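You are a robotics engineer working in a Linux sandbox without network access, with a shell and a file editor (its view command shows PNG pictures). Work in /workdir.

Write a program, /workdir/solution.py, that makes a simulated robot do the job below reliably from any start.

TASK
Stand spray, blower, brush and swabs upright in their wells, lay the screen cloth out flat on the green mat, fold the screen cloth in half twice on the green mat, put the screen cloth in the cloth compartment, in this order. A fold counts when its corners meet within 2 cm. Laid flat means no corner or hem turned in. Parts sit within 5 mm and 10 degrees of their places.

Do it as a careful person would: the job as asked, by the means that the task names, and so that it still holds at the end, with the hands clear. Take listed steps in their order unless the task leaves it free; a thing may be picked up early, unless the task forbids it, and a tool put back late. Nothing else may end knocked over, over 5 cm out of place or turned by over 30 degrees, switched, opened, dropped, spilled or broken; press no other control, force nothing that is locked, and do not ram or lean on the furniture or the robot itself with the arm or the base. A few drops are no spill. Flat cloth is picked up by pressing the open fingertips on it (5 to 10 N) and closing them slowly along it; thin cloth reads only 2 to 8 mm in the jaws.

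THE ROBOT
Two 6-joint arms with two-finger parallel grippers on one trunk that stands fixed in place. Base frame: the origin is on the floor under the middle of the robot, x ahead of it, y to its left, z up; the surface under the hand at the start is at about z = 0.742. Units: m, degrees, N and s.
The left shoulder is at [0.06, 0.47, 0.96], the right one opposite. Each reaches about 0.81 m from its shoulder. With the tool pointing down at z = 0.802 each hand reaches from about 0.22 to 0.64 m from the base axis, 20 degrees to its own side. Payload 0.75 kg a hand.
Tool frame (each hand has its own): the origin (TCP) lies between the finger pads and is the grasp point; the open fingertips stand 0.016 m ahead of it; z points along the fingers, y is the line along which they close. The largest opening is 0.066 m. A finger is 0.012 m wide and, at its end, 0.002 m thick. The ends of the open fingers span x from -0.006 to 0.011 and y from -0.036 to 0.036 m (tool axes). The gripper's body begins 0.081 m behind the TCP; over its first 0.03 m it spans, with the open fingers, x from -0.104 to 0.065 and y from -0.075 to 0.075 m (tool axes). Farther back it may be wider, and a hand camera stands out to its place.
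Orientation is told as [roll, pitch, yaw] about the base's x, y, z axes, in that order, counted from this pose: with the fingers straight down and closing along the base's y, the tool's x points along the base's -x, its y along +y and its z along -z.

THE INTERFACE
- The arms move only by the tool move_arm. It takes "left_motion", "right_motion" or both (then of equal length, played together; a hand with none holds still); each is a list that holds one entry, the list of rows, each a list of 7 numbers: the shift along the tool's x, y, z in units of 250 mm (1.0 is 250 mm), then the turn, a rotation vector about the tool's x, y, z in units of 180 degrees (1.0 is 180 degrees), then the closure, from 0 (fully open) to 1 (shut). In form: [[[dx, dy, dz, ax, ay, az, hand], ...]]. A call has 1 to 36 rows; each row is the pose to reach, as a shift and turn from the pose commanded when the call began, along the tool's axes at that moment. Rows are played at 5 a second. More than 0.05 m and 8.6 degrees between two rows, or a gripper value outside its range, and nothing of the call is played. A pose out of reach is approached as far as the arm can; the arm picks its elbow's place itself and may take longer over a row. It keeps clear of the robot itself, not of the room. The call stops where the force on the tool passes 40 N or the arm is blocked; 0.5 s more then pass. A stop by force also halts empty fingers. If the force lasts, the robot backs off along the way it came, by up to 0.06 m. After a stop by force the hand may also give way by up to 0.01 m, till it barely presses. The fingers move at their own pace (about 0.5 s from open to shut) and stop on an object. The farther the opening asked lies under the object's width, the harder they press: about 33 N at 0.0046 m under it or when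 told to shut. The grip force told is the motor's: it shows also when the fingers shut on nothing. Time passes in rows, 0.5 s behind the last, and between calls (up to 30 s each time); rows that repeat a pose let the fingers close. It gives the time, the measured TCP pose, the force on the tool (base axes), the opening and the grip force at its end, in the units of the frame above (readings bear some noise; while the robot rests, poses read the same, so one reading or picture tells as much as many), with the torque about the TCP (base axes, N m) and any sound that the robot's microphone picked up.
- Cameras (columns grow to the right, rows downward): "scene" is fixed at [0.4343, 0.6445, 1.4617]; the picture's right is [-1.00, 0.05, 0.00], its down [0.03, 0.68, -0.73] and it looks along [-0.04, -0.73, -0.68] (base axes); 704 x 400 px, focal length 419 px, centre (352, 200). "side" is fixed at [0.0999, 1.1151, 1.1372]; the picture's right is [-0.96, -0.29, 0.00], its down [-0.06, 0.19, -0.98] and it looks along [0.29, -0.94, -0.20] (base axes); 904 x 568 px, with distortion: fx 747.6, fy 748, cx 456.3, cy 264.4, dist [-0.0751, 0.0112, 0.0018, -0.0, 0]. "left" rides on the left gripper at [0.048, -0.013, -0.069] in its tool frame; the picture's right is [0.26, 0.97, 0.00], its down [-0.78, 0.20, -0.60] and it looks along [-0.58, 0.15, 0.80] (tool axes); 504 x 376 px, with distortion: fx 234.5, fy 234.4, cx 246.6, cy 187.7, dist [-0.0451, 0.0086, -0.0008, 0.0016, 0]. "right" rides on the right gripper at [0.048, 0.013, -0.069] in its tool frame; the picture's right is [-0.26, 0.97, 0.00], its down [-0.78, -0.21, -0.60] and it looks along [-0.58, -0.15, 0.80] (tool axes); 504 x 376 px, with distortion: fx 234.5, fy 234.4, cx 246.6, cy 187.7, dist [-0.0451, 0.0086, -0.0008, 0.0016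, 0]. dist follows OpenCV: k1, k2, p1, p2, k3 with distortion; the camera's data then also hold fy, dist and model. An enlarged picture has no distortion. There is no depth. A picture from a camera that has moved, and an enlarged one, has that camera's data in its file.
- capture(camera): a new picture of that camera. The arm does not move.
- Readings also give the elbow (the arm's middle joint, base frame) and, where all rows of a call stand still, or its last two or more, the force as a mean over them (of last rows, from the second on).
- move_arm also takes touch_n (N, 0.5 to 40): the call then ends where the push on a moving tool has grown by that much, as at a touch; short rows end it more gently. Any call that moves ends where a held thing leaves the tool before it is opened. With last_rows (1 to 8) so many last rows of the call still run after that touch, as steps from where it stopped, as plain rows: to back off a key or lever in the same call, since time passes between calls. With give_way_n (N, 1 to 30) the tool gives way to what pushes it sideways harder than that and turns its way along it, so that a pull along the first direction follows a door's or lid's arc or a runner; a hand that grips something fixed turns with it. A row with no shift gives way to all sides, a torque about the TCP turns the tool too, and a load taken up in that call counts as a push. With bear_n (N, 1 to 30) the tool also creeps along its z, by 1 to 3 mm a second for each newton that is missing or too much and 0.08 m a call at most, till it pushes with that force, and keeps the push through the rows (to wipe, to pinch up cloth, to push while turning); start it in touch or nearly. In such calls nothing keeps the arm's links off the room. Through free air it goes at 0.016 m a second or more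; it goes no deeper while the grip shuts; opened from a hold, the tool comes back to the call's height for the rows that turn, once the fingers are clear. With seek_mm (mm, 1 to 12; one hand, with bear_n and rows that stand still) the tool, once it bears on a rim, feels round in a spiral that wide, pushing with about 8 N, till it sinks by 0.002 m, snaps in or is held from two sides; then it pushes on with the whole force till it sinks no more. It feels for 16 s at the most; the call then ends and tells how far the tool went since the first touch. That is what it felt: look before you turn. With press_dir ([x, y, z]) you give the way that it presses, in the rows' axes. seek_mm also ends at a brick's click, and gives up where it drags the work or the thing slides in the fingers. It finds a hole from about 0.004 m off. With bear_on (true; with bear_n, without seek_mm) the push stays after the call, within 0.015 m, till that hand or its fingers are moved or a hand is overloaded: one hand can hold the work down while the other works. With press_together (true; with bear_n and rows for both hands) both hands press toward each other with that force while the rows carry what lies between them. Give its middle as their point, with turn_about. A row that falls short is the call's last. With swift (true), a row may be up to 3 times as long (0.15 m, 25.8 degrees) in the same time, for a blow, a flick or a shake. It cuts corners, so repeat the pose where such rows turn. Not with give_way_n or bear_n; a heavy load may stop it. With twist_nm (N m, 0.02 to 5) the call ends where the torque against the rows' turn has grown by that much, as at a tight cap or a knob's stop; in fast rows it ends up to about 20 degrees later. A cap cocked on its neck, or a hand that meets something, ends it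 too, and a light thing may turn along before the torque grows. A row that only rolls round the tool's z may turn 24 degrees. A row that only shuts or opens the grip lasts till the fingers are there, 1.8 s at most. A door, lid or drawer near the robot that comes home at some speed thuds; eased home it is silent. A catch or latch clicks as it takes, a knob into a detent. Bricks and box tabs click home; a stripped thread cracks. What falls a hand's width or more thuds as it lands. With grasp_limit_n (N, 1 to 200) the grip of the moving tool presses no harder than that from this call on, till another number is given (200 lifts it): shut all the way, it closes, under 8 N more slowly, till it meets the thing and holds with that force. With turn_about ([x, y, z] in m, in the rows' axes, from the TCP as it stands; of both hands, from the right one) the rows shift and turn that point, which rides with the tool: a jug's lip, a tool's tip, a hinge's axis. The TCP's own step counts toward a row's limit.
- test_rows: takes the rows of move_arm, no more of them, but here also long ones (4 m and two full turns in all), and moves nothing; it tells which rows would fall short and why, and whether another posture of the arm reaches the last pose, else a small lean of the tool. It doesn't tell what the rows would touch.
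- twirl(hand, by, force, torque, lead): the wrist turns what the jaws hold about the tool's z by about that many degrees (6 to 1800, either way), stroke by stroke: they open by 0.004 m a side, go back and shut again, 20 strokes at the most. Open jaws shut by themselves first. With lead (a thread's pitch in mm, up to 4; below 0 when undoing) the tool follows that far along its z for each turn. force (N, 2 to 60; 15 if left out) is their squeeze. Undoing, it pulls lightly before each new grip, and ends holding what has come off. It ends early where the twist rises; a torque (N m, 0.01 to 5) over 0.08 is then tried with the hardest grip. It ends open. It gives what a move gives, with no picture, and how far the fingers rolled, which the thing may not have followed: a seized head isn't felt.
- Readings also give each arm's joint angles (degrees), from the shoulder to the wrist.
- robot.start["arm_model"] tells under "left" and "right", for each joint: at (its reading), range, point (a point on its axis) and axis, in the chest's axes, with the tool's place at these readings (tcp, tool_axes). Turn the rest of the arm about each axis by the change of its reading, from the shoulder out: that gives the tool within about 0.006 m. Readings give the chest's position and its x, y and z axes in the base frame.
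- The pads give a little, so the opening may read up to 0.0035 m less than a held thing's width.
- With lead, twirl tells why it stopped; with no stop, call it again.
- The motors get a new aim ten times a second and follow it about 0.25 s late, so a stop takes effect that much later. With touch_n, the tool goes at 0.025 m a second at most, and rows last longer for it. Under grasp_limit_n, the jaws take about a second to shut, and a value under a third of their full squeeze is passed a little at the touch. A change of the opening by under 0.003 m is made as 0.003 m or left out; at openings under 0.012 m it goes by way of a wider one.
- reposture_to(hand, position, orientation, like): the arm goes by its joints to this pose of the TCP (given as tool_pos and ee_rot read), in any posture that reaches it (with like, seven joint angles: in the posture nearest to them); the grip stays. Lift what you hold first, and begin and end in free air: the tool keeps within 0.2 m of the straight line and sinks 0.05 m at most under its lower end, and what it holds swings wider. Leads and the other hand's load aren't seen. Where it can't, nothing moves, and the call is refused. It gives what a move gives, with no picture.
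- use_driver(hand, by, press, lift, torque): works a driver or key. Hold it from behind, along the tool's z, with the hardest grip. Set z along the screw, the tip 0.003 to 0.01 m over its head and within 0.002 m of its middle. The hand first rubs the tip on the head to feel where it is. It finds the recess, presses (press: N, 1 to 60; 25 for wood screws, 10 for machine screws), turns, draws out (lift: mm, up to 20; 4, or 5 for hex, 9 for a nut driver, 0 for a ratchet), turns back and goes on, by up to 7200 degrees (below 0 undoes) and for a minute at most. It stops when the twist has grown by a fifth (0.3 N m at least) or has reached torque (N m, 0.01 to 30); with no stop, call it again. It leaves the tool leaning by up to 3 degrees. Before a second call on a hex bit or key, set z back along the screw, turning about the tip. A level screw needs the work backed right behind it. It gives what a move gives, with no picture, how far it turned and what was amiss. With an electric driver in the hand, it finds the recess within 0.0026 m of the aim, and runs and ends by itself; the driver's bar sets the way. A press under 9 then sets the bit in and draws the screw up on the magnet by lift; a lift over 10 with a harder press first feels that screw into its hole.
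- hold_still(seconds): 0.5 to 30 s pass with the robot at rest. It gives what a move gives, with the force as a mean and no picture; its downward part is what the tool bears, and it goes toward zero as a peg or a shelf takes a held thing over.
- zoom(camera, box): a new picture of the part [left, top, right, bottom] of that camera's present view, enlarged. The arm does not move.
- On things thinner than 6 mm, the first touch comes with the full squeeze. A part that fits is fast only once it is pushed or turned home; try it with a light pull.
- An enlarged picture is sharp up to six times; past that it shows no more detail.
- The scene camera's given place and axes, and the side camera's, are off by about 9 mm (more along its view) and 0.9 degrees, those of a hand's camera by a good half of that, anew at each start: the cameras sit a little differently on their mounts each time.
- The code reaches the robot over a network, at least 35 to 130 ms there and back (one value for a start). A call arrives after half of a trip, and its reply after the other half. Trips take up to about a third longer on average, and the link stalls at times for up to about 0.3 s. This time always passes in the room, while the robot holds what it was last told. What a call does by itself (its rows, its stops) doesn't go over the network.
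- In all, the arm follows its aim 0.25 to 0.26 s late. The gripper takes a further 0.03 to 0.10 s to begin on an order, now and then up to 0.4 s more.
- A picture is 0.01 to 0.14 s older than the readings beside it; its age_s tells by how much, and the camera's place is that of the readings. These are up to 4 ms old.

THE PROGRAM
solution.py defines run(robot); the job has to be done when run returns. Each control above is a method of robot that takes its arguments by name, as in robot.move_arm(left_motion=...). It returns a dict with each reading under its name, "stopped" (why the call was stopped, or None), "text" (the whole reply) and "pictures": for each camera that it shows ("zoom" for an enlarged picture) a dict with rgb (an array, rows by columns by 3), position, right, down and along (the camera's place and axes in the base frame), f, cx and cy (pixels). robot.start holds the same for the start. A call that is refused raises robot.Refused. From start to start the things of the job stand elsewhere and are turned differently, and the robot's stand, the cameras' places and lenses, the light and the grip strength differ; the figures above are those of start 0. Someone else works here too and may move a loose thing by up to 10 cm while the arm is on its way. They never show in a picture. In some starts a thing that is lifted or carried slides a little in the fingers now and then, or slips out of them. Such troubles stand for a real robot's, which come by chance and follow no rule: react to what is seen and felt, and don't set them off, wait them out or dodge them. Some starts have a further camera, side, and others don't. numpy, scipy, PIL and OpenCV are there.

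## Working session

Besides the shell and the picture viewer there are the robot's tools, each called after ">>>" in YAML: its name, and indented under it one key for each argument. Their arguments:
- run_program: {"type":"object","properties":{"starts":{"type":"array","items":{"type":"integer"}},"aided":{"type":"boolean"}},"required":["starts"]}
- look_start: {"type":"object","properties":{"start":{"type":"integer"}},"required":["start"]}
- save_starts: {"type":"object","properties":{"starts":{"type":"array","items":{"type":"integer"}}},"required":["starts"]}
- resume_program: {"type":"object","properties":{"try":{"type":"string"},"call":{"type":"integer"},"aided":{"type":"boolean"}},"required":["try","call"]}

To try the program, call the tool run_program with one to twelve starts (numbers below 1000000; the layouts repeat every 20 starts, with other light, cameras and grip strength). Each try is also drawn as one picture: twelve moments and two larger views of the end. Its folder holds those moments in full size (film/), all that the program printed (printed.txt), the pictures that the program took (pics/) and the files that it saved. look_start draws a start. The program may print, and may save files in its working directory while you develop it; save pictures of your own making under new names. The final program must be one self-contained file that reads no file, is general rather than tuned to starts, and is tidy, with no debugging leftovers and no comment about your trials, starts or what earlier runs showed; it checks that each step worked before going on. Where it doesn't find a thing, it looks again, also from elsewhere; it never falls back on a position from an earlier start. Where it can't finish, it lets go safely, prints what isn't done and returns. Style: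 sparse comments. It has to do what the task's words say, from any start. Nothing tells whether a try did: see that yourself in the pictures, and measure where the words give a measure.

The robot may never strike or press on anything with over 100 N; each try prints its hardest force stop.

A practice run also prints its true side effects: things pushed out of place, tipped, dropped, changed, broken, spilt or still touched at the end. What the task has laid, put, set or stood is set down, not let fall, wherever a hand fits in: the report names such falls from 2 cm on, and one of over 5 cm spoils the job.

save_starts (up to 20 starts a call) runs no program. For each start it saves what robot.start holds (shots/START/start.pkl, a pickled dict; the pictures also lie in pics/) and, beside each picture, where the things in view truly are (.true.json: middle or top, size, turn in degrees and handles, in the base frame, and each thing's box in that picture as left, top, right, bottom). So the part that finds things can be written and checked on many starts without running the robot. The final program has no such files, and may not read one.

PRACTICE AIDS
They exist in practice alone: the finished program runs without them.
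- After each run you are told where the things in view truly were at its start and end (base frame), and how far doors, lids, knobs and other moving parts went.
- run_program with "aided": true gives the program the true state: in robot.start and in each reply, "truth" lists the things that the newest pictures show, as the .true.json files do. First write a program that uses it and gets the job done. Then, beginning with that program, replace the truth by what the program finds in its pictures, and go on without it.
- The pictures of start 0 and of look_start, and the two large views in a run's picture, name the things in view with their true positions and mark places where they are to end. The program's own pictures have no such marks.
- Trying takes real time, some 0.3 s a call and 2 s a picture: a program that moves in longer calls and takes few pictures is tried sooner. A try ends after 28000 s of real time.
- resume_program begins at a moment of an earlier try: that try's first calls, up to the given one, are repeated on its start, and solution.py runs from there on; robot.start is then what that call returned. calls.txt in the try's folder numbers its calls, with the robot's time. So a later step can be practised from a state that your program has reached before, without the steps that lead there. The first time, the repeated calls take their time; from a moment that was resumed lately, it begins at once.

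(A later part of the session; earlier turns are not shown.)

```bash
cd /workdir && cat src/e_sheet.py src/f_wells.py
```

```text
# ---------------------------------------------------------------- seeing the cloth

CLOTH = 0.29
CLOTH_Z = MAT_Z + 0.001
PINCH = 0.04


def yellowness(view):
    """Above 0.5 on the cloth."""
    _, red, blue = view.colours(0.6)
    return np.where((red > -0.05) & (red < 0.8), np.clip((red - blue) / 1.7, 0, 1), 0)


class Vertex:
    """A convex bend of the cloth's outline, with the two edges that leave it."""

    def __init__(self, outline, index):
        self.tip = outline[index]
        self.edges, anchors, runs = [], [], []
        for way in (-1, 1):
            points = outline[(index + way * np.arange(4, len(outline) // 2)) % len(outline)]
            middle = points[:16].mean(0)
            along = np.linalg.svd(points[:16] - middle)[2][0]
            along *= np.sign(along @ (middle - self.tip))
            reach = (points - self.tip) @ along
            astray = abs((points - middle) @ left_of(along)) > 0.004 + 0.1 * reach
            self.edges.append(along)
            anchors.append(middle)
            runs.append(reach[np.argmax(np.r_[astray[1:], True])])
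        self.run = min(runs)
        self.inward = unit(sum(self.edges))
        self.angle = np.degrees(np.arccos(np.clip(self.edges[0] @ self.edges[1], -1, 1)))
        normals = left_of(np.array(self.edges))
        self.normals = normals * np.sign(normals @ self.inward)[:, None]
        self.point = self.tip
        if 50 < self.angle < 130:
            self.point = np.linalg.solve(self.normals, (self.normals * anchors).sum(1))
        self.blunt = norm(self.point - self.tip)
        self.flaw = abs(self.angle - 90) / 25 + self.blunt / 0.025 + max(0.0, 1 - self.run / 0.09)

    def spot(self, closing, opening=PINCH, margin=0.007):
        """Where to pinch so that both fingertips land on the cloth."""
        way = towards(closing)
        insets = margin + abs(self.normals @ way) * opening / 2 + abs(self.normals @ left_of(way)) * 0.006
        step = np.linalg.lstsq(self.normals, insets, rcond=0.15)[0]
        return self.point + unit(step) * min(norm(step), 0.05)


class Sheet:
    """The cloth's outline on the table."""

    def __init__(self, grid, mask):
        cells = max(cv2.findContours(mask.astype(np.uint8), cv2.RETR_EXTERNAL, cv2.CHAIN_APPROX_NONE)[0], key=len)
        rough = gaussian_filter(grid.points(cells[:, 0]), (1.2, 0), mode="wrap")
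        rough = np.vstack([rough, rough[:1]])
        length = np.r_[0, np.cumsum(norm(np.diff(rough, axis=0)))]
        outline = np.stack([np.interp(np.arange(0, length[-1], 0.002), length, c) for c in rough.T], -1)
        area = (left_of(outline) * np.roll(outline, -1, 0)).sum() / 2
        self.grid, self.mask = grid, mask
        self.outline, self.area = outline[::1 if area > 0 else -1], abs(area)
        self.centre = grid.xy[mask].mean(0)
        self.box = Rectangle.around(self.outline)
        before = self.outline - np.roll(self.outline, 10, 0)
        after = np.roll(before, -10, 0)
        bend = np.degrees(np.arctan2((left_of(before) * after).sum(1), (before * after).sum(1)))
        peaks = (bend > 28) & (bend == np.max([np.roll(bend, k) for k in range(-10, 11)], 0))
        self.vertices = [Vertex(self.outline, k) for k in np.flatnonzero(peaks)]

    def nearest(self, point):
        return min(self.vertices, key=lambda v: norm(v.point - point))

    def gap_to(self, points):
        return norm(np.asarray(points)[..., None, :] - self.outline).min(-1)

    def fills(self, size, within):
        """Whether the outline is a full rectangle of this size."""
        corners = self.box.corners()
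        rim = np.concatenate([np.linspace(a, b, 20) for a, b in zip(corners, np.roll(corners, 1, 0))])
        return abs(np.sort(self.box.size) - np.sort(size)).max() < within and self.gap_to(rim).max() < within


def see_cloth(rig, around, sides=HANDS, distance=0.48, z=CLOTH_Z):
    """Looks at the cloth with the free hands; the scene camera fills in what they cannot see."""
    grid = Raster((0.12, -0.65), (0.85, 0.55), 0.0015)
    points = np.dstack([grid.xy, np.full(grid.shape, z)])[::3, ::3]
    for _ in range(3):
        rig.lift(*sides)
        rig.move(speed=0.22, closures=dict.fromkeys(sides, 0.0),
                 **{side: rig.vantage(side, at(around, z), distance) for side in sides})
        region = at(around, z) + 0.25 * np.array(list(itertools.product((-1, 1), (-1, 1), (0,))))
        views = [rig.look(side) for side in sides] + [rig.look_at("scene", region, 1.0)]
        yellow = [grid.warp(view, yellowness(view), z) for view in views]
        fused = np.max(yellow, 0)
        for view, seen in sorted(zip(views[:-1], yellow), key=lambda pair: -norm(pair[0].position[:2] - around)):
            shown = cv2.resize(view.shows(points).astype(np.uint8), grid.shape[::-1]) > 0
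            fused = np.where(shown | (seen > 0.5), seen, fused)
        parts = blobs(morph(fused > 0.5, cv2.MORPH_CLOSE, 5), 1000)
        if not parts:
            parts = blobs(grid.warp(*(lambda view: (view, yellowness(view)))(rig.look("scene")), z) > 0.5, 600)
            around = grid.xy[parts[0]].mean(0) if parts else np.array([0.42, 0.0])
            continue
        sheet = Sheet(grid, parts[0])
        sheet.views = views
        if norm(sheet.centre - around) < 0.12:
            return sheet
        around = sheet.centre
    raise GiveUp("the cloth was not found")
# ---------------------------------------------------------------- putting the items into their wells

TRAVEL_Z = 0.92
HOVER = 0.09
GRIP_FORCE = 20
TABLE_END = -0.505
WELL_DEPTH = CASE_Z - FLOOR_Z
LOOKOUTS = [(0.56, 0.24), (0.42, 0.28), (0.46, -0.08), (0.44, -0.42), (0.66, 0.05), (0.66, -0.3)]


def hand_boxes(opening):
    """Low and high corners, in tool axes, of boxes around the body, the camera and the fingers."""
    boxes = [((-0.104, -0.075, -0.3), (0.065, 0.075, -0.081)), ((0.028, -0.04, -0.09), (0.07, 0.04, -0.05))]
    for back in np.arange(0.006, 0.1, 0.012):
        half = opening / 2 + 0.003 + 0.42 * back
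        boxes.append(((-0.006 - 0.1 * back, -half, TIP - back - 0.006), (0.009 + 0.1 * back, half, TIP - back + 0.006)))
    return np.moveaxis(np.array(boxes), 1, 0)


def room(poses, opening, points):
    """The least distance that the hand keeps from these points, and its body and camera from the table."""
    low, high = hand_boxes(opening)
    least = 0.05
    for position, axes in poses:
        local = ((points[norm(points - position) < 0.24] - position) @ axes)[:, None]
        lowest = position[2] + np.minimum(low[:2] * axes[2], high[:2] * axes[2]).sum(1).min()
        least = min(least, lowest - MAT_Z, np.maximum(low - local, local - high).max(2).min(initial=1))
    return least


def backed(pose, distance):
    return pose[0] - distance * pose[1][:, 2], pose[1]


def way_in(pose):
    """From travelling height to a pose, the last stretch along the fingers."""
    hover = backed(pose, HOVER)
    return [raised(hover, max(0.0, TRAVEL_Z - hover[0][2])), hover, backed(pose, HOVER / 2), pose]


def heap_in(views):
    """Points that are yellow in every view that shows them."""
    points = np.moveaxis(np.mgrid[0.22:0.7:0.012, -0.3:0.5:0.012, 0.75:0.83:0.012], 0, -1).reshape(-1, 3)
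    shown = np.array([view.shows(points) for view in views])
    yellow = np.array([sample(yellowness(view), view.project(points), 0) > 0.5 for view in views])
    return points[(yellow | ~shown).all(0) & (yellow & shown).any(0)] - 0.012 * UP


class Packer:
    """Brings each item to where the right hand can take it from above, and stands it in its well."""

    def __init__(self, rig, mat):
        self.rig, self.mat, self.items = rig, mat, kit()
        self.case, self.heap, self.held = None, np.zeros((0, 3)), None

    def loose(self):
        return [item for item in self.items if not item.packed]

    def obstacles(self, item):
        corners = self.case.corners(CASE_Z)
        wall = np.mgrid[0.1:0.9:0.02, 0:1, 0.75:1.2:0.02].reshape(3, -1).T + [0, self.mat.centre[1] + TABLE_END, 0]
        return np.concatenate([self.heap, wall, *np.linspace(corners, np.roll(corners, 1, 0), 20)] + [
            other.surface(other.foot, other.axis, 0.01) for other in self.items if other is not item and other.foot is not None])

    def go_look(self, side, spot, distance):
        rig, other = self.rig, HANDS[side == "left"]
        spot = spot[0], max(spot[1], self.mat.centre[1] + TABLE_END + 0.12)
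        rig.lift(*HANDS, height=TRAVEL_Z)
        rig.move(speed=0.22, closures={side: 0.0} if self.held is None else None,
                 **{side: rig.vantage(side, at(spot, TABLE_Z), distance), other: rig.parked(other)})
        return rig.look(side)

    def find_case(self):
        for dx, dy in ((0, 0), (0.08, 0.06), (-0.02, -0.1)):
            spot = self.mat.point([0.0, -0.335]) if self.case is None else self.case.point([0.04, 0])
            view, items = self.go_look("right", spot + [dx, dy], 0.3), self.loose()
            packed = [item for item in self.items if item.packed]
            case, rating = Case.rough(view, items).fit(view, items, (0.005, 0.005, 0.002, 1.5), packed, outline=True)
            log("case", case.centre, case.yaw, case.z, rating)
            if rating > LIKELY:
                return self.set_case(case)
        raise GiveUp("the kit case was not found")

    def set_case(self, case):
        self.case = case
        for item in self.items:
            if item.packed:
                item.foot = case.well(item) - WELL_DEPTH * UP

    def survey(self, item):
        """Finds this item, and on the way the other loose ones and the heap of cloth."""
        spots = LOOKOUTS if item.foot is None else [item.foot[:2]] + LOOKOUTS
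        views, best = [], (0.0,)
        for spot in spots:
            views.append(self.go_look("left" if spot[1] > 0 else "right", spot, 0.42))
            pair = [views[-1], self.rig.look("scene")]
            if len(views) == 1 and (spot[1] > 0 or not len(self.heap)):
                self.heap = heap_in(pair)
            for other in self.loose():
                if other is item or other.foot is None or spot[1] > 0:
                    found = other.find(pair)
                    if other is item:
                        best = max(best, found, key=lambda place: place[0])
                    elif found[0] > (LIKELY if other.foot is None else SURE):
                        other.foot, other.axis = found[1:]
            if best[0] > SURE and (len(views) > 1 or all(other is item or other.foot is not None for other in self.loose())):
                break
        if best[0] < LIKELY:
            raise GiveUp(f"the {item.name} was not found")
        item.foot, item.axis = best[1:]

    def grips(self, item, side):
        """Poses in which this hand could take the item, each with its cost."""
        arm, centre = self.rig.arms[side], item.foot + item.grip * item.axis
        out = arm.outward(centre)
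        if item.axis[2] > 0.7:
            return [((centre, facing(out + swing, lean)), abs(swing) / 60 + abs(lean - 25) / 25)
                    for swing in range(-75, 76, 15) for lean in (0, 15, 20, 26, 33, 40, 48, 56, 64)]
        grips = []
        for lean, spin in itertools.product((32, 26, 20, 10, 0, -10, -20, -30), (180, 0)):
            axes = facing(bearing(-item.axis), lean, spin)
            short = max(0.0, TIP + (0.002 + 0.006 * abs(axes[2, 0]) - item.radius) / -axes[2, 2])
            grips.append((backed((centre, axes), short), abs(lean - 32) / 20 if lean >= 20 and spin else 4 + abs(lean) / 20))
        return grips

    def drops(self, item, side, grip):
        """Poses on the mat at which to let go: upright where the grip allows it, else lying in a handier way."""
        arm, right = self.rig.arms[side], self.rig.arms["right"]
        foot, axis = (item.foot - grip[0]) @ grip[1], item.axis @ grip[1]
        for local in itertools.product((-0.04, -0.08, -0.12, 0.0), (0.06, 0.02, 0.1, -0.04)):
            spot = self.mat.point(local)
            out = arm.outward(spot)
            if axis[2] < -0.3 and axis[0] < 0.1:
                if all(right.can(pose) for pose in way_in((at(spot, MAT_Z + item.grip), facing(90)))):
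                    for swing in (0, 25, -25):
                        axes = facing(out + swing, np.degrees(np.arctan2(-axis[0], -axis[2])))
                        yield at(spot, MAT_Z) - axes @ foot, axes
            else:
                for heading in (-30, -70, 10, 150, 110):
                    yield at(spot, grip[0][2] + MAT_Z - TABLE_Z), yawed(heading - bearing(-item.axis)) @ grip[1]

    def route(self, item, side, grip, drop, opening, obstacles):
        """The lowest way from grip to drop that clears everything, or None."""
        arm, body = self.rig.arms[side], (item.surface(item.foot, item.axis, 0.012) - grip[0]) @ grip[1]
        if not all(arm.can(pose) for pose in way_in(drop)) or room(way_in(drop), opening, obstacles) < 0.02:
            return None
        for height in (0.015, 0.04, 0.07, 0.1, 0.145):
            route = [raised(grip, height), raised(drop, height)]
            poses = route[:1] + arm.line(*route, 14)
            points = np.array([position + body @ axes.T for position, axes in poses])
            near = obstacles[obstacles[:, 2] > points[..., 2].min() - 0.015]
            if (points[..., 2].min() > MAT_Z + 0.008 and all(arm.can(pose) for pose in poses)
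                    and room(poses[1:], item.width, obstacles) > 0.012
                    and (not len(near) or cKDTree(near).query(points[1:].reshape(-1, 3))[0].min() > 0.016)):
                return route + [raised(drop, 0.012)]
        return None

    def plan(self, item):
        """The clearest way to bring the item onto the mat: its room, side, opening, grip and route; or None."""
        obstacles, choices = self.obstacles(item), []
        for side in HANDS:
            for grip, cost in self.grips(item, side):
                if all(self.rig.arms[side].can(pose) for pose in way_in(grip)):
                    for play in (0.02, 0.012):
                        opening = min(JAW, 2 * item.radius + play)
                        clear = room(way_in(grip), opening, obstacles)
                        choices.append((cost + 2 * (play < 0.02) + 400 * max(0.0, 0.016 - clear), clear, side, opening, grip))
        for _, clear, side, opening, grip in sorted(choices, key=lambda choice: choice[0])[:60]:
            for drop in self.drops(item, side, grip):
                route = self.route(item, side, grip, drop, opening, obstacles)
                if route:
                    return clear, side, opening, grip, route
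        return None

    def take(self, item, side, grip, opening):
        """Looks at the item once more from close by and grips it. Gives how far it was from where it was thought."""
        rig, arm, other = self.rig, self.rig.arms[side], HANDS[side == "left"]
        rig.lift(*HANDS, height=TRAVEL_Z)
        if norm(rig.arms[other].goal[0] - grip[0]) < 0.35:
            rig.park(other)
        if rig.move(speed=0.22, closures={side: 0.0}, **{side: way_in(grip)[:2]}):
            raise Lost
        view = rig.look(side)
        rating, foot, axis = item.on_table(item.foot, item.axis, [view], 0.006)
        note("hover", rig, item=item, place=(foot, axis), view=view, rating=rating)
        if rating < LIKELY + 0.05 or norm(foot - item.foot) > 0.02:
            raise Lost
        turn = yawed(bearing(axis) - bearing(item.axis)) if axis[2] < 0.7 else np.eye(3)
        grip, shift = (foot + turn @ (grip[0] - item.foot), turn @ grip[1]), foot - item.foot
        item.foot, item.axis = foot, axis
        if rig.move(speed=0.1, closures={side: 1 - opening / JAW}, **{side: [backed(grip, HOVER - 0.01), grip]}):
            raise Lost
        rig.settle(side)
        rig.jaws({side: 0.0}, grasp_limit_n=GRIP_FORCE)
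        position, axes = arm.pose
        self.held = ((foot - position) @ axes, axis @ axes)
        log("gripped", item.name, side, arm.gap, rig.reply[side + "_finger_force"], self.held)
        self.check_grip(item, side)
        return shift

    def check_grip(self, item, side):
        """Keeps track of where the held item is, and of whether it still is held."""
        position, axes = self.rig.arms[side].pose
        item.foot, item.axis = position + axes @ self.held[0], axes @ self.held[1]
        if not 0.4 * item.width < self.rig.arms[side].gap < 2 * item.radius + 0.004:
            raise Lost

    def carry(self, item, side, route, speed=0.14):
        stopped = self.rig.move(speed=speed, **{side: route})
        self.check_grip(item, side)
        if stopped:
            raise Lost

    def see_in_hand(self, item, side):
        view = self.rig.look(side)
        position, axes = view.tool
        self.check_grip(item, side)
        freedom = np.r_[shifts([item.axis, np.cross(item.axis, axes[:, 1]), axes[:, 1]], (0.005, 0.0025, 0.001)),
                        turns([axes[:, 1], np.cross(item.axis, axes[:, 1])], (3, 0.7))]
        for width in (1, 3):
            rating, foot, axis = item.fit(item.foot, item.axis, [view], freedom * width)
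            note("held", self.rig, item=item, place=(foot, axis), view=view, rating=rating)
            if rating > LIKELY + 0.05:
                item.foot, item.axis, self.held = foot, axis, ((foot - position) @ axes, axis @ axes)
                return view
        raise Lost

    def standing(self, foot, axes):
        """The pose, turned about like this, at which the held item stands upright on this spot."""
        axes = upright_to(axes @ self.held[1]).T @ axes
        return foot - axes @ self.held[0], axes

    def let_go(self, item, side, play=0.016):
        rig, arm = self.rig, self.rig.arms[side]
        rig.jaws({side: min(JAW, 2 * item.radius + play)}, rows=4, grasp_limit_n=200)
        self.held = None
        rig.move(speed=0.12, **{side: way_in(arm.goal)[1::-1]})

    def bring(self, item, side, opening, grip, route):
        rig = self.rig
        shift = self.take(item, side, grip, opening)
        self.carry(item, side, [(route[0][0] + shift, route[0][1])] + route[1:])
        self.see_in_hand(item, side)
        drop = raised(route[-1], -0.012)
        if item.axis[2] > 0.7:
            drop = self.standing(at(item.foot, MAT_Z), drop[1])
        self.carry(item, side, [raised(drop, 0.012), raised(drop, 0.004)], 0.06)
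        rig.settle(side)
        rig.press(side, 2.5, rows=4)
        self.check_grip(item, side)
        note("stood", rig, item=item)
        self.let_go(item, side)

    def aim(self, item):
        """With the item in hand beside its well, gives where the well is."""
        others = [other for other in self.items if other.packed] + [item]
        for _ in range(3):
            axes = facing(90 + self.case.yaw)
            beside = at(self.case.point(item.well + [-0.045, 0.012]), self.case.z + 0.016)
            self.carry(item, "right", self.standing(beside, axes))
            view = self.see_in_hand(item, "right")
            case, rating = self.case.fit(view, self.loose(), (0.003, 0.003, 0.001, 0.5), others)
            close, match = case.fit(view, [item], (0.001, 0.001, 0.0001, 0.01), others)
            note("well", self.rig, item=item, case=close, view=view, rating=(rating, match))
            if min(rating, match) > LIKELY and item.foot[2] > case.z + 0.004:
                self.set_case(case)
                return close.well(item)
            if min(rating, match) <= LIKELY:
                self.find_case()
                self.cross_case(item)
        raise Lost

    def cross_case(self, item):
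        over = at(self.case.point([0.0, item.well[1] + 0.012]), self.case.z + 0.018)
        self.carry(item, "right", [self.standing(at(item.foot, max(item.foot[2], over[2])), self.rig.arms["right"].goal[1]),
                                   self.standing(over, facing(90 + self.case.yaw))])

    def push_in(self, item, well, **options):
        """Presses the item down and gives how deep it then is in the well."""
        self.rig.press("right", 4, rows=8, **options)
        self.check_grip(item, "right")
        note("in", self.rig, item=item, well=well)
        return well[2] - item.foot[2]

    def insert(self, item):
        rig, arm = self.rig, self.rig.arms["right"]
        self.carry(item, "right", raised(arm.goal, 0.02), 0.08)
        self.see_in_hand(item, "right")
        self.cross_case(item)
        for attempt in range(6):
            well, axes = self.aim(item), facing(90 + self.case.yaw)
            self.carry(item, "right", self.standing(well + 0.017 * UP, axes), 0.08)
            self.see_in_hand(item, "right")
            rig.home_in("right", [self.standing(well + height * UP, axes) for height in (0.013, 0.01, 0.007, 0.004, -0.005)])
            depth = self.push_in(item, well)
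            if depth < 0.004 and attempt % 3 == 2:
                depth = self.push_in(item, well, seek_mm=4)
            if 0.004 < depth < WELL_DEPTH - 0.005:
                depth = self.push_in(item, well)
            if depth > 0.008:
                return self.let_go(item, "right", 0.012)
            self.carry(item, "right", raised(arm.goal, depth + 0.016), 0.06)
        self.cross_case(item)
        rig.press("right", 3, rows=12)
        raise Lost

    def seated(self, item):
        """Whether the item is seen to stand in its well."""
        home = self.case.well(item) - WELL_DEPTH * UP
        view = self.rig.look("right")
        rating, item.foot, item.axis = item.fit(home, UP, [view], np.r_[shifts(np.eye(3), (0.0015, 0.0015, 0.005)),
                                                                      turns(np.eye(3)[:2], (2, 2))])
        note("seated", self.rig, item=item, place=(item.foot, item.axis), view=view, rating=rating, well=home)
        if rating < LIKELY - 0.1:
            raise Lost
        return self.in_well(item)

    def in_well(self, item):
        return abs(item.foot + WELL_DEPTH * UP - self.case.well(item)).max() < 0.008 and item.axis[2] > np.cos(np.radians(8))

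    def step(self, item):
        """One move that brings the item nearer to its well."""
        grip = (item.foot + item.grip * item.axis, facing(90 + self.case.yaw))
        opening = min(JAW, 2 * item.radius + 0.016)
        if (item.axis[2] > 0.96 and all(self.rig.arms["right"].can(pose) for pose in way_in(grip))
                and room(way_in(grip), opening, self.obstacles(item)) > 0.004):
            self.take(item, "right", grip, opening)
            self.insert(item)
            item.packed = self.seated(item)
            return
        plan = self.plan(item)
        if plan is None:
            raise Lost
        log("plan", item.name, plan[:3], plan[3][0], lean_of(plan[3]), [p[0] for p in plan[4]])
        self.bring(item, *plan[1:])

    def pack(self, item):
        known = False
        for _ in range(12):
            if not known:
                self.survey(item)
                if self.in_well(item):
                    item.packed = True
                    return
            try:
                self.step(item)
                known = True
            except Lost:
                log("LOST", item.name, traceback.format_exc().split("\n")[-6:-2])
                known = False
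                for side, arm in self.rig.arms.items():
                    if arm.closure > 0.9:
                        self.let_go(item, side)
            if item.packed:
                return
        raise GiveUp(f"the {item.name} could not be stood in its well")
```

```bash
cd /workdir && cat src/c_calibration.py src/d_items.py
```

```text
# ---------------------------------------------------------------- calibration on the mat

MAT_SIZE = (0.38, 0.40)
# Tool positions from the mat's middle, with lean and spin, from which the hand cameras see the mat.
SURVEY = {
    "right": [(-0.16, -0.36, 1.02, 0, 50), (-0.02, -0.33, 0.88, 15, 80), (0.08, -0.30, 0.95, -5, 100),
              (0.06, -0.16, 1.04, 0, 70), (-0.08, -0.20, 0.86, 5, 20), (-0.18, -0.14, 0.90, 25, -10),
              (-0.16, -0.02, 1.05, -20, -30), (-0.18, 0.10, 0.93, 5, -85), (-0.04, 0.10, 0.98, 30, -60),
              (-0.12, -0.06, 1.08, -10, 10)],
    "left": [(-0.12, 0.50, 1.00, -10, -65), (0.06, 0.46, 0.96, 10, -75), (0.18, 0.36, 0.97, 40, -95),
             (0.02, 0.30, 1.06, 0, -45), (-0.14, 0.32, 0.95, 5, -5), (-0.20, 0.18, 1.06, -10, 30),
             (-0.18, 0.08, 0.92, 30, 60), (-0.08, 0.08, 0.95, 45, 10), (0.02, 0.16, 0.94, 40, -45),
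             (-0.12, 0.24, 1.08, -15, -15)],
}


class Rectangle:
    def __init__(self, centre, yaw, size):
        self.centre, self.yaw, self.size = np.array(centre, float), float(yaw), np.array(size, float)
        self.axes = np.array([towards(yaw), towards(yaw + 90)])

    @classmethod
    def around(cls, points):
        centre, size, yaw = cv2.minAreaRect(np.float32(points) * 1000)
        swap = round((yaw - wrap(yaw, 90)) / 90) % 2
        return cls(np.array(centre) / 1000, wrap(yaw, 90), np.array(size[::-1] if swap else size) / 1000)

    def point(self, local):
        return self.centre + np.asarray(local) @ self.axes

    def local(self, xy):
        return (np.asarray(xy)[..., :2] - self.centre) @ self.axes.T

    def corners(self, z=None):
        xy = self.point(np.array([[-1, -1], [1, -1], [1, 1], [-1, 1]]) * self.size / 2)
        return xy if z is None else np.c_[xy, np.full(4, z)]


def greenness(view):
    _, red, blue = view.colours(1.0)
    return np.where(abs(red - blue) < 0.5, -(red + blue) / 2, 0.0)


def rough_mat(view):
    grid = Raster((0.15, -0.7), (0.9, 0.5), 0.004)
    green = gaussian_filter(grid.warp(view, greenness(view).clip(-0.05, 0.3), MAT_Z), 1.0)
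    wide = cv2.blur(green, (55, 55))
    middle = grid.xy[np.unravel_index(wide.argmax(), grid.shape)]
    distance = abs(grid.xy - middle).max(2)
    inside, outside = np.median(green[distance < 0.12]), np.percentile(green[(distance > 0.24) & (distance < 0.32)], 60)
    parts = blobs(morph(green > (inside + outside) / 2, cv2.MORPH_OPEN, 13), 0.05 / grid.step ** 2)
    if not parts or inside < outside + 0.06:
        return None
    mat = Rectangle.around(grid.xy[parts[0]])
    return mat if mat.size.min() > 0.3 and mat.size.max() < 0.5 else None


def mat_outline(mat, spots, position):
    """Points on the mat's outline, given as (side, part); near sides show their lower edge."""
    corners = mat.corners()
    side = spots[:, 0].astype(int)
    start, end = corners[side], corners[(side + 1) % 4]
    near = (left_of(end - start) * (position[:2] - start)).sum(1) < 0
    return np.c_[start + (end - start) * spots[:, 1:2], np.where(near, TABLE_Z, MAT_Z)]


def mat_edges(view, mat, reach):
    """Steps from mat to table near the expected outline: rows of (side, part, pixel, normal)."""
    spots = np.array(list(itertools.product(range(4), np.linspace(0.03, 0.97, 40))))
    points = mat_outline(mat, spots, view.position)
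    pixels = view.project(points)
    normals = left_of(unit(view.project(mat_outline(mat, spots + [0, 0.002], view.position)) - pixels))
    offsets = np.arange(-reach - 6, reach + 6.1, 0.5)
    lines = pixels[:, None] + offsets[:, None] * normals[:, None]
    light, green = sample(view.rgb.mean(2), lines), sample(greenness(view), lines)
    k = np.arange(12, len(offsets) - 12)
    inner, outer = k[:, None] - np.arange(6, 13), k[:, None] + np.arange(6, 13)
    dark, bright = light[:, inner].mean(2), light[:, outer].mean(2)
    fits = ((bright > 1.35 * dark) & (green[:, inner].mean(2) > green[:, outer].mean(2) + 0.06)
            & (green[:, outer].mean(2) < 0.07) & (abs(light[:, k + 6] - light[:, k + 12]) < 0.25 * (bright - dark)))
    step = np.where(fits, light[:, k + 2] - light[:, k - 2], 0)
    found = []
    for i in np.flatnonzero(step.max(1) > 6):
        best = k[step[i].argmax()]
        weight = np.diff(light[i, best - 5:best + 6]).clip(0) ** 2
        offset = weight @ (offsets[best - 5:best + 5] + 0.25) / weight.sum()
        found.append(np.r_[spots[i], pixels[i] + offset * normals[i], normals[i]])
    return np.array(found).reshape(-1, 6)


def edge_misses(view, mat, edges, pose):
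    pixels = view.project(mat_outline(mat, edges, pose[0]), pose)
    return ((pixels - edges[:, 2:4]) * edges[:, 4:6]).sum(1)


def align_to_mat(view, mat, reaches, spread=(0.03, 0.1)):
    """Fits the view's pose to the mat and gives the edge points that agree with it."""
    position, axes = view.position, view.axes
    change, edges = np.zeros(6), np.zeros((0, 6))
    for reach in reaches:
        edges = mat_edges(view, mat, reach)
        if len(edges) < 12:
            return edges[:0]

        def misses(x):
            return np.r_[edge_misses(view, mat, edges, (position + x[:3], rotation(x[3:]) @ axes)),
                         x / np.repeat(spread, 3)]
        change = least_squares(misses, change, loss="soft_l1", f_scale=0.5).x
        view.position, view.axes = position + change[:3], rotation(change[3:]) @ axes
    return edges[abs(edge_misses(view, mat, edges, (view.position, view.axes))) < 1.0]


def adjust(rig, mat, views):
    """Fits both arms' error terms and the mat to all edge points at once."""
    count = len(ERROR_MEAN)
    first = np.r_[mat.centre, mat.yaw, mat.size]
    spread = np.r_[ERROR_SPREAD, ERROR_SPREAD, 0.03, 0.03, 3.0, 0.0001, 0.0001]
    mean = np.r_[ERROR_MEAN, ERROR_MEAN, first[:3], MAT_SIZE]
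    torques = [rig.arms[view.camera].torques(view.joints) for view in views]

    def unpack(x):
        x = mean + x * spread
        return {"left": x[:count], "right": x[count:2 * count]}, Rectangle(x[-5:-3], x[-3], x[-2:])

    def pose_of(view, load, errors):
        arm = rig.arms[view.camera]
        return arm.camera(arm.true_pose(view.joints, errors[view.camera], load), errors[view.camera])

    def misses(x):
        errors, guess = unpack(x)
        edge = np.concatenate([edge_misses(view, guess, view.edges, pose_of(view, load, errors))
                               for view, load in zip(views, torques)])
        return np.r_[0.8 * edge / (1 + (edge / 0.7) ** 2) ** 0.25, x]

    now = np.r_[rig.arms["left"].errors, rig.arms["right"].errors, first]
    fit = least_squares(misses, (now - mean) / spread, max_nfev=25)
    errors, mat = unpack(fit.x)
    for side in HANDS:
        rig.arms[side].errors = errors[side]
    for view, load in zip(views, torques):
        view.position, view.axes = pose_of(view, load, errors)
    return mat, float(np.median(abs(fit.fun[:-len(mean)])))


def find_mat(rig):
    mat = rough_mat(rig.look("scene"))
    for y in (-0.35, -0.1):
        if mat is None:
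            rig.move(right=rig.vantage("right", np.array([0.46, y, MAT_Z]), 0.55))
            mat = rough_mat(rig.look("right"))
    if mat is None:
        raise GiveUp("the green mat was not found")
    return mat


def calibrate(rig):
    """Finds the mat, and on it the errors of both arms and of the scene camera."""
    rig.move(**{side: (at(arm.goal[0], max(arm.goal[0][2], 1.02)), arm.goal[1]) for side, arm in rig.arms.items()},
             closures={side: 0.0 for side in HANDS})
    rig.park()
    mat, views = find_mat(rig), []
    for side, spots in SURVEY.items():
        arm = rig.arms[side]
        for dx, dy, z, lean, spin in spots:
            point = at(mat.centre + [dx, dy], z)
            pose = arm.reach(point, arm.outward(point) + spin, least=lean, most=55)
            if pose:
                rig.move(speed=0.22, **{side: pose})
                views.append(rig.look(side))
                views[-1].edges = align_to_mat(views[-1], mat, (50, 12, 3))
        rig.park(side)
    mat, _ = adjust(rig, mat, [view for view in views if len(view.edges)])
    for reach in (5, 2):
        for view in views:
            arm = rig.arms[view.camera]
            view.position, view.axes = arm.camera(arm.true_pose(view.joints))
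            view.edges = mat_edges(view, mat, reach)
        mat, miss = adjust(rig, mat, [view for view in views if len(view.edges)])
    if miss > 0.8 or any(sum(len(v.edges) for v in views if v.camera == side) < 200 for side in HANDS):
        raise GiveUp("the arms could not be calibrated on the mat")
    for arm in rig.arms.values():
        arm.goal = arm.true_pose(arm.wanted)
    scene = rig.look("scene")
    align_to_mat(scene, mat, (28, 8, 3))
    rig.scene = (scene.position, scene.axes)
    scene = rig.look_at("scene", mat.corners(MAT_Z))
    align_to_mat(scene, mat, (8, 3), spread=(0.01, 0.02))
    rig.scene = (scene.position, scene.axes)
    return mat, views
# ---------------------------------------------------------------- seeing the items and the case

CASE_Z = 0.768
FLOOR_Z = 0.744
CASE_SIZE = (0.27, 0.204)
COMPARTMENT = (-0.034, 0.0)
# Ratings from which a match is likely and sure.
LIKELY, SURE = 0.45, 0.65


def cylindrical(radii, angles, heights):
    return np.stack(np.broadcast_arrays(radii * np.cos(angles), radii * np.sin(angles), heights), -1)


def upright_to(axis):
    """The smallest rotation that takes the vertical to this axis."""
    across = np.cross(UP, axis)
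    return rotation(unit(across) * np.arctan2(norm(across), axis[2]))


def shifts(ways, spreads):
    return np.c_[np.reshape(ways, (-1, 3)) * np.reshape(spreads, (-1, 1)), np.zeros((np.size(ways) // 3, 3))]


def turns(axes, degrees):
    return np.roll(shifts(axes, np.radians(degrees)), 3, 1)


def snap(view, pixels, normals, reach):
    """Moves pixels along their normals to the clearest edge in reach, and tells which found one."""
    step = max(reach / 12, 0.4)
    offsets = np.arange(-14, 15) * step
    lines = pixels[:, None] + offsets[:, None] * normals[:, None]
    profile = np.stack([sample(channel, lines) for channel in view.logs(round(max(0.7, step / 2), 1))], -1)
    change = np.nan_to_num(norm(profile[:, 4:] - profile[:, :-4]))
    weighted = change * np.exp(-(offsets[2:-2] / reach) ** 2)
    best = 1 + weighted[:, 1:-1].argmax(1)
    before, peak, after = (change[np.arange(len(best)), best + k] for k in (-1, 0, 1))
    between = np.clip((before - after) / np.minimum(2 * (before + after - 2 * peak), -1e-6), -1, 1)
    return (pixels + (offsets[best + 2] + step * between)[:, None] * normals,
            (peak > 0.09) & (peak >= np.maximum(before, after)))


def climb(rate, count):
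    """The best of ever closer tries around zero; rate takes the tries and the blur that suits their spread."""
    best, random = np.zeros(count), np.random.default_rng(0)
    for spread, blur in ((1.0, 0.003), (0.4, 0.0015), (0.15, 0.0008)):
        tries = np.r_[[best], best + spread * random.normal(size=(300, count))]
        best = tries[(rate(tries, blur) - 0.01 * (tries ** 2).sum(1)).argmax()]
    return best


def settle_on_edges(x, views, model, placed):
    """Refines x so that the model's edges, given as points and picture normals, lie on those seen."""
    def misses(x):
        return np.concatenate([((view.project(placed(x, local)) - pixels) * normals).sum(1) / slack
                               for view, local, pixels, normals, slack in matches] + [x])

    for reach in (0.003, 0.002, 0.0012):
        matches = []
        for view in views:
            local, normals = model(x, view)
            span = reach * view.scale(placed(x, np.zeros((1, 3)))[0])
            pixels, found = snap(view, view.project(placed(x, local)), normals, max(span, 2.5))
            matches.append((view, local[found], pixels[found], normals[found], max(span / 2.5, 0.8)))
        x = least_squares(misses, x, loss="cauchy", max_nfev=12).x
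    return x


class Item:
    """A turned part. Its outline gives height and radius in mm; the marked rings of it show as edges."""

    def __init__(self, name, outline, marked, coloured, colour, grip, well):
        self.name, self.marked, self.coloured, self.colour = name, marked, coloured, np.array(colour)
        self.heights, self.radii = np.array(outline, float).T / 1000
        self.height, self.radius, self.grip = self.heights[-1], self.radii.max(), grip
        self.width = 2 * self.radius_at(grip - 0.008)
        self.well, self.well_radius = np.array(well[:2]), well[2]
        self.middle = (self.heights[min(coloured)] + self.heights[max(coloured) + 1]) / 2
        self.foot, self.axis, self.packed = None, UP, False

    def radius_at(self, heights):
        return np.interp(heights, self.heights, self.radii, left=-1, right=-1)

    def surface(self, foot, axis, step=0.007):
        heights, angles = np.meshgrid(np.arange(0.001, self.height, step), np.arange(0, 2 * np.pi, step / self.radius))
        return foot + cylindrical(self.radius_at(heights), angles, heights).reshape(-1, 3) @ upright_to(axis).T

    def hides(self, local, eye):
        """Whether the item is in the way between the eye and these points, both in its own frame."""
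        path = local[:, None] + unit(eye - local)[:, None] * np.linspace(0.001, 0.16, 60)[:, None]
        return (norm(path[..., :2]) < self.radius_at(path[..., 2]) - 0.0004).any(1)

    def edges(self, foot, axis, view):
        """The visible points of its outline and rings, in its own frame, and their normals in the picture."""
        frame = upright_to(axis)
        eye = (view.position - foot) @ frame
        heights = np.arange(0.002, self.height - 0.001, 0.003)
        radii = self.radius_at(heights)
        slopes = (self.radius_at(heights + 0.0005) - radii) / 0.0005
        cosine = (radii + slopes * (eye[2] - heights)) / max(norm(eye[:2]), 1e-4)
        heights, radii, slopes, cosine = (a[abs(cosine) < 0.97] for a in (heights, radii, slopes, cosine))
        sides = np.radians(bearing(eye)) + np.outer((1, -1), np.arccos(cosine))
        pairs = [(cylindrical(radii, angles, heights), cylindrical(radii + 0.001 * slopes, angles, heights + 0.001))
                 for angles in sides]
        for k in self.marked:
            angles = np.arange(0, 2 * np.pi, 0.003 / self.radii[k])
            rises = np.diff(self.radii)[k - 1:k + 1] / np.diff(self.heights)[k - 1:k + 1]
            if len(rises) == 2 and rises[0] > rises[1] > -1 and {k - 1, k} <= set(self.coloured):
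                fronts = (norm(eye[:2]) * np.cos(angles - np.radians(bearing(eye)))[:, None]
                          > self.radii[k] + rises * (eye[2] - self.heights[k]))
                angles = angles[fronts[:, 0] != fronts[:, 1]]
            pairs.append([cylindrical(self.radii[k], angles + turn, self.heights[k]) for turn in (0, 0.05)])
        local, beside = (np.concatenate(part) for part in zip(*pairs))
        points = foot + local @ frame.T
        normals = left_of(unit(view.project(foot + beside @ frame.T) - view.project(points)))
        seen = view.shows(points) & ~self.hides(local, eye)
        return local[seen], normals[seen]

    def skin(self, foot, axis, view):
        """Visible points on and beside it, in its own frame, and which of them should have its colour."""
        frame = upright_to(axis)
        local, eye = self.surface(np.zeros(3), UP, 0.005), (view.position - foot) @ frame
        local = local[(unit(local[:, :2]) * unit(eye[:2] - local[:, :2])).sum(1) > 0.35]
        local = local[~self.hides(local, eye)]
        beside = cylindrical(self.radius + 0.008, np.radians(bearing(eye) + np.array([[-100], [100]])),
                             np.linspace(0, self.height, 16)).reshape(-1, 3)
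        coloured = np.r_[np.isin(np.searchsorted(self.heights, local[:, 2]) - 1, self.coloured), [False] * len(beside)]
        local = np.r_[local, beside]
        seen = view.shows(foot + local @ frame.T)
        return local[seen], coloured[seen]

    def mask(self, view):
        if self.name not in view.cache:
            _, red, blue = view.colours(0.7)
            way = unit(self.colour)
            along, across = red * way[0] + blue * way[1], red * way[1] - blue * way[0]
            view.cache[self.name] = np.float32((along > 0.42 * norm(self.colour)) & (abs(across) < 0.08 + 0.3 * along))
        return view.cache[self.name]

    def ratings(self, feet, axes, views, blur):
        """How well the colours and the edges seen suit it at these places, which lie close together; up to 1."""
        frames = np.array([upright_to(axis).T for axis in axes])
        sums, counts = np.zeros((3, len(feet))), np.array([8, 8, 15])
        for view in views:
            size = round(max(0.8, blur * view.scale(feet[0])), 1)
            local, coloured = self.skin(feet[0], axes[0], view)
            hits = sample(cv2.GaussianBlur(self.mask(view), (0, 0), size), view.project(feet[:, None] + local @ frames), 0)
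            local, normals = self.edges(feet[0], axes[0], view)
            pixels = view.project(feet[:, None] + local @ frames)
            step = norm(np.stack([np.nan_to_num(sample(c, pixels + size * normals) - sample(c, pixels - size * normals))
                                  for c in view.logs(size)], -1))
            sums += [hits[:, coloured].sum(1), hits[:, ~coloured].sum(1), (step / (step + 0.2)).sum(1)]
            counts += [coloured.sum(), (~coloured).sum(), len(local)]
        colour, stray, edges = sums / counts[:, None]
        return (colour - stray + 2 * edges) / 2.2

    def fit(self, foot, axis, views, freedom):
        """Its rating, foot and axis as seen. Freedom has rows of (shift, turn) that it may well be off by."""
        def moved(x):
            change = x @ freedom
            along = Rotation.from_rotvec(change[..., 3:]).apply(axis)
            return foot + change[..., :3] + self.grip * (axis - along), along

        def placed(x, local):
            start, along = moved(x)
            return start + local @ upright_to(along).T

        x = climb(lambda tries, blur: self.ratings(*moved(tries), views, blur), len(freedom))
        x = settle_on_edges(x, views, lambda x, view: self.edges(*moved(x), view), placed)
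        return self.ratings(*moved(x[None]), views, 0.0008)[0], *moved(x)

    def on_table(self, foot, axis, views, spread=0.009):
        freedom = [shifts(np.eye(3), (spread, spread, 0.003))]
        if axis[2] < 0.9:
            freedom.append(turns([UP, np.cross(UP, axis)], (10, 2)))
        return self.fit(foot, axis, views, np.vstack(freedom))

    def find(self, views):
        """The best rating, foot and axis among the places, standing or else lying, where its colour shows."""
        patches = [(view, np.argwhere(part).mean(0)[::-1]) for view in views
                   for part in blobs(morph(self.mask(view), cv2.MORPH_OPEN, 3), 12)[:6]]
        found = [(0.0, None, UP)]
        for axes, height, count in (([UP], self.middle, 2), ([at(towards(a), 0) for a in range(0, 360, 24)], self.radius, 4)):
            middles = [view.on_plane(pixel, TABLE_Z + height) for view, pixel in patches]
            places = [(middle - self.middle * axis, axis) for middle in middles for axis in axes
                      if 0.22 < middle[0] < 0.85 and -0.75 < middle[1] < 0.6]
            places.sort(key=lambda place: -self.ratings(place[0][None], place[1][None], views, 0.003)[0])
            found += [self.on_table(*place, views) for place in places[:count]]
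            if any(place[0] > SURE for place in found):
                break
        log("find", self.name, [(round(float(f[0]), 2), f[1], f[2]) for f in found[1:]])
        return max(found, key=lambda place: place[0])


def kit():
    return [
        Item("spray", [(0, 15.5), (1.5, 17), (20, 17), (70, 17), (77, 17), (86, 9.4), (98, 9.4), (98.1, 8), (117, 8),
                       (118, 7)], (1, 2, 3, 4, 8), (2,), (-0.66, 0.42), 0.066, (0.1013, 0.0748, 0.0178)),
        Item("blower", [(0, 14), (6, 19.5), (20, 23), (50, 23), (68, 18), (78, 9), (82, 8), (82.1, 6.6), (125, 2)],
             (1, 2, 3, 4, 7, 8), range(7), (1.1, -0.1), 0.050, (0.1013, 0.0179, 0.0238)),
        Item("brush", [(0, 9.5), (1, 10.5), (66, 10.5), (66.1, 9.7), (78, 9.7), (80, 8.2), (98, 11.4), (108, 9.2), (111, 3)],
             (1, 2, 5, 6, 7), (1,), (-0.24, 0.54), 0.056, (0.1013, -0.0342, 0.0113)),
        Item("swabs", [(0, 12), (1, 13), (29, 13.1), (54, 13.1), (73, 13), (73.5, 14), (85, 14), (88, 11)],
             (1, 2, 3, 5, 6), (1, 3), (-0.52, -0.46), 0.058, (0.1013, -0.0783, 0.0138)),
    ]


class Case(Rectangle):
    """The top of the kit case."""

    def __init__(self, centre, yaw, z=CASE_Z):
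        super().__init__(centre, yaw, CASE_SIZE)
        self.z = z

    @classmethod
    def rough(cls, view, items):
        """The place where the steps from dark to light best suit its outline and these items' wells."""
        grid = Raster((0.15, -0.85), (0.8, -0.1), 0.0025)
        light = gaussian_filter(grid.warp(view, view.colours()[0], CASE_Z), 1.3)
        slope = np.dstack(np.gradient(light)) * view.shows(np.dstack([grid.xy, np.full(grid.shape, CASE_Z)]))[..., None]
        slope = np.float32(slope / np.maximum(norm(slope), 0.06)[..., None])
        found = []
        for yaw in range(-44, 45, 2):
            case, template = cls((0, 0), yaw), np.zeros((141, 141, 2))
            local, ways = case.rims(items, True)
            np.add.at(template, tuple(np.round(case.point(local[:, :2]) / grid.step + 70).astype(int).T), ways[:, :2] @ case.axes)
            score = sum(cv2.filter2D(slope[..., k], -1, template[..., k], borderType=cv2.BORDER_CONSTANT) for k in (0, 1))
            found.append((score.max(), yaw, grid.xy[np.unravel_index(score.argmax(), grid.shape)]))
        _, yaw, centre = max(found, key=lambda place: place[0])
        return cls(centre, yaw)

    def well(self, item):
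        return at(self.point(item.well), self.z)

    def rims(self, items, outline):
        """Points on the rims of these items' wells, and on its outline, each with the way to the lighter side."""
        rims = []
        for item in items:
            ways = towards(np.arange(0, 360, 0.12 / item.well_radius)).T
            rims.append((item.well + item.well_radius * ways, ways))
        if outline:
            corners = Rectangle((0, 0), 0, self.size).corners()
            rims += [(np.linspace(a, b, 30)[1:-1], np.tile(left_of(unit(a - b)), (28, 1)))
                     for a, b in zip(corners, np.roll(corners, -1, 0))]
        return [np.pad(np.concatenate(part), ((0, 0), (0, 1))) for part in zip(*rims)]

    def fit(self, view, items, spreads, others=(), outline=False):
        """The case moved onto the rims seen, and its rating. Spreads are those of x, y, z and yaw."""
        def placed(x, local):
            change = (x * spreads)[..., None, :]
            cosine, sine = towards(self.yaw + change[..., 3])
            u, v = (local[:, :2] - pivot).T
            turned = np.stack([cosine * u - sine * v, sine * u + cosine * v, 0 * sine * u], -1)
            return at(self.point(pivot), self.z) + change[..., :3] + turned

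        def rate(tries, blur):
            light = view.colours(round(max(0.8, 0.6 * blur * view.scale(points.mean(0))), 1))[0]
            outer, inner = (sample(light, view.project(placed(tries, local + k * blur * ways))) for k in (1, -1))
            return np.clip(np.nan_to_num(outer - inner) / 0.35, -1, 1).sum(1) / (len(local) + 8)

        def model(x, view):
            along = view.project(placed(x, local + 0.001 * np.cross(UP, ways))) - view.project(placed(x, local))
            return local, left_of(unit(along))

        local, ways = self.rims(items, outline)
        pivot = local[:, :2].mean(0)
        points = placed(np.zeros(4), local)
        seen = view.shows(points)
        for item in others:
            frame = upright_to(item.axis)
            seen &= ~item.hides((points - item.foot) @ frame, (view.position - item.foot) @ frame)
        local, ways = local[seen], ways[seen]
        x = settle_on_edges(climb(rate, 4), [view], model, placed)
        middle = placed(x, np.zeros((1, 3)))[0]
        return Case(middle[:2], self.yaw + x[3] * spreads[3], middle[2]), rate(x[None], 0.001)[0]
```

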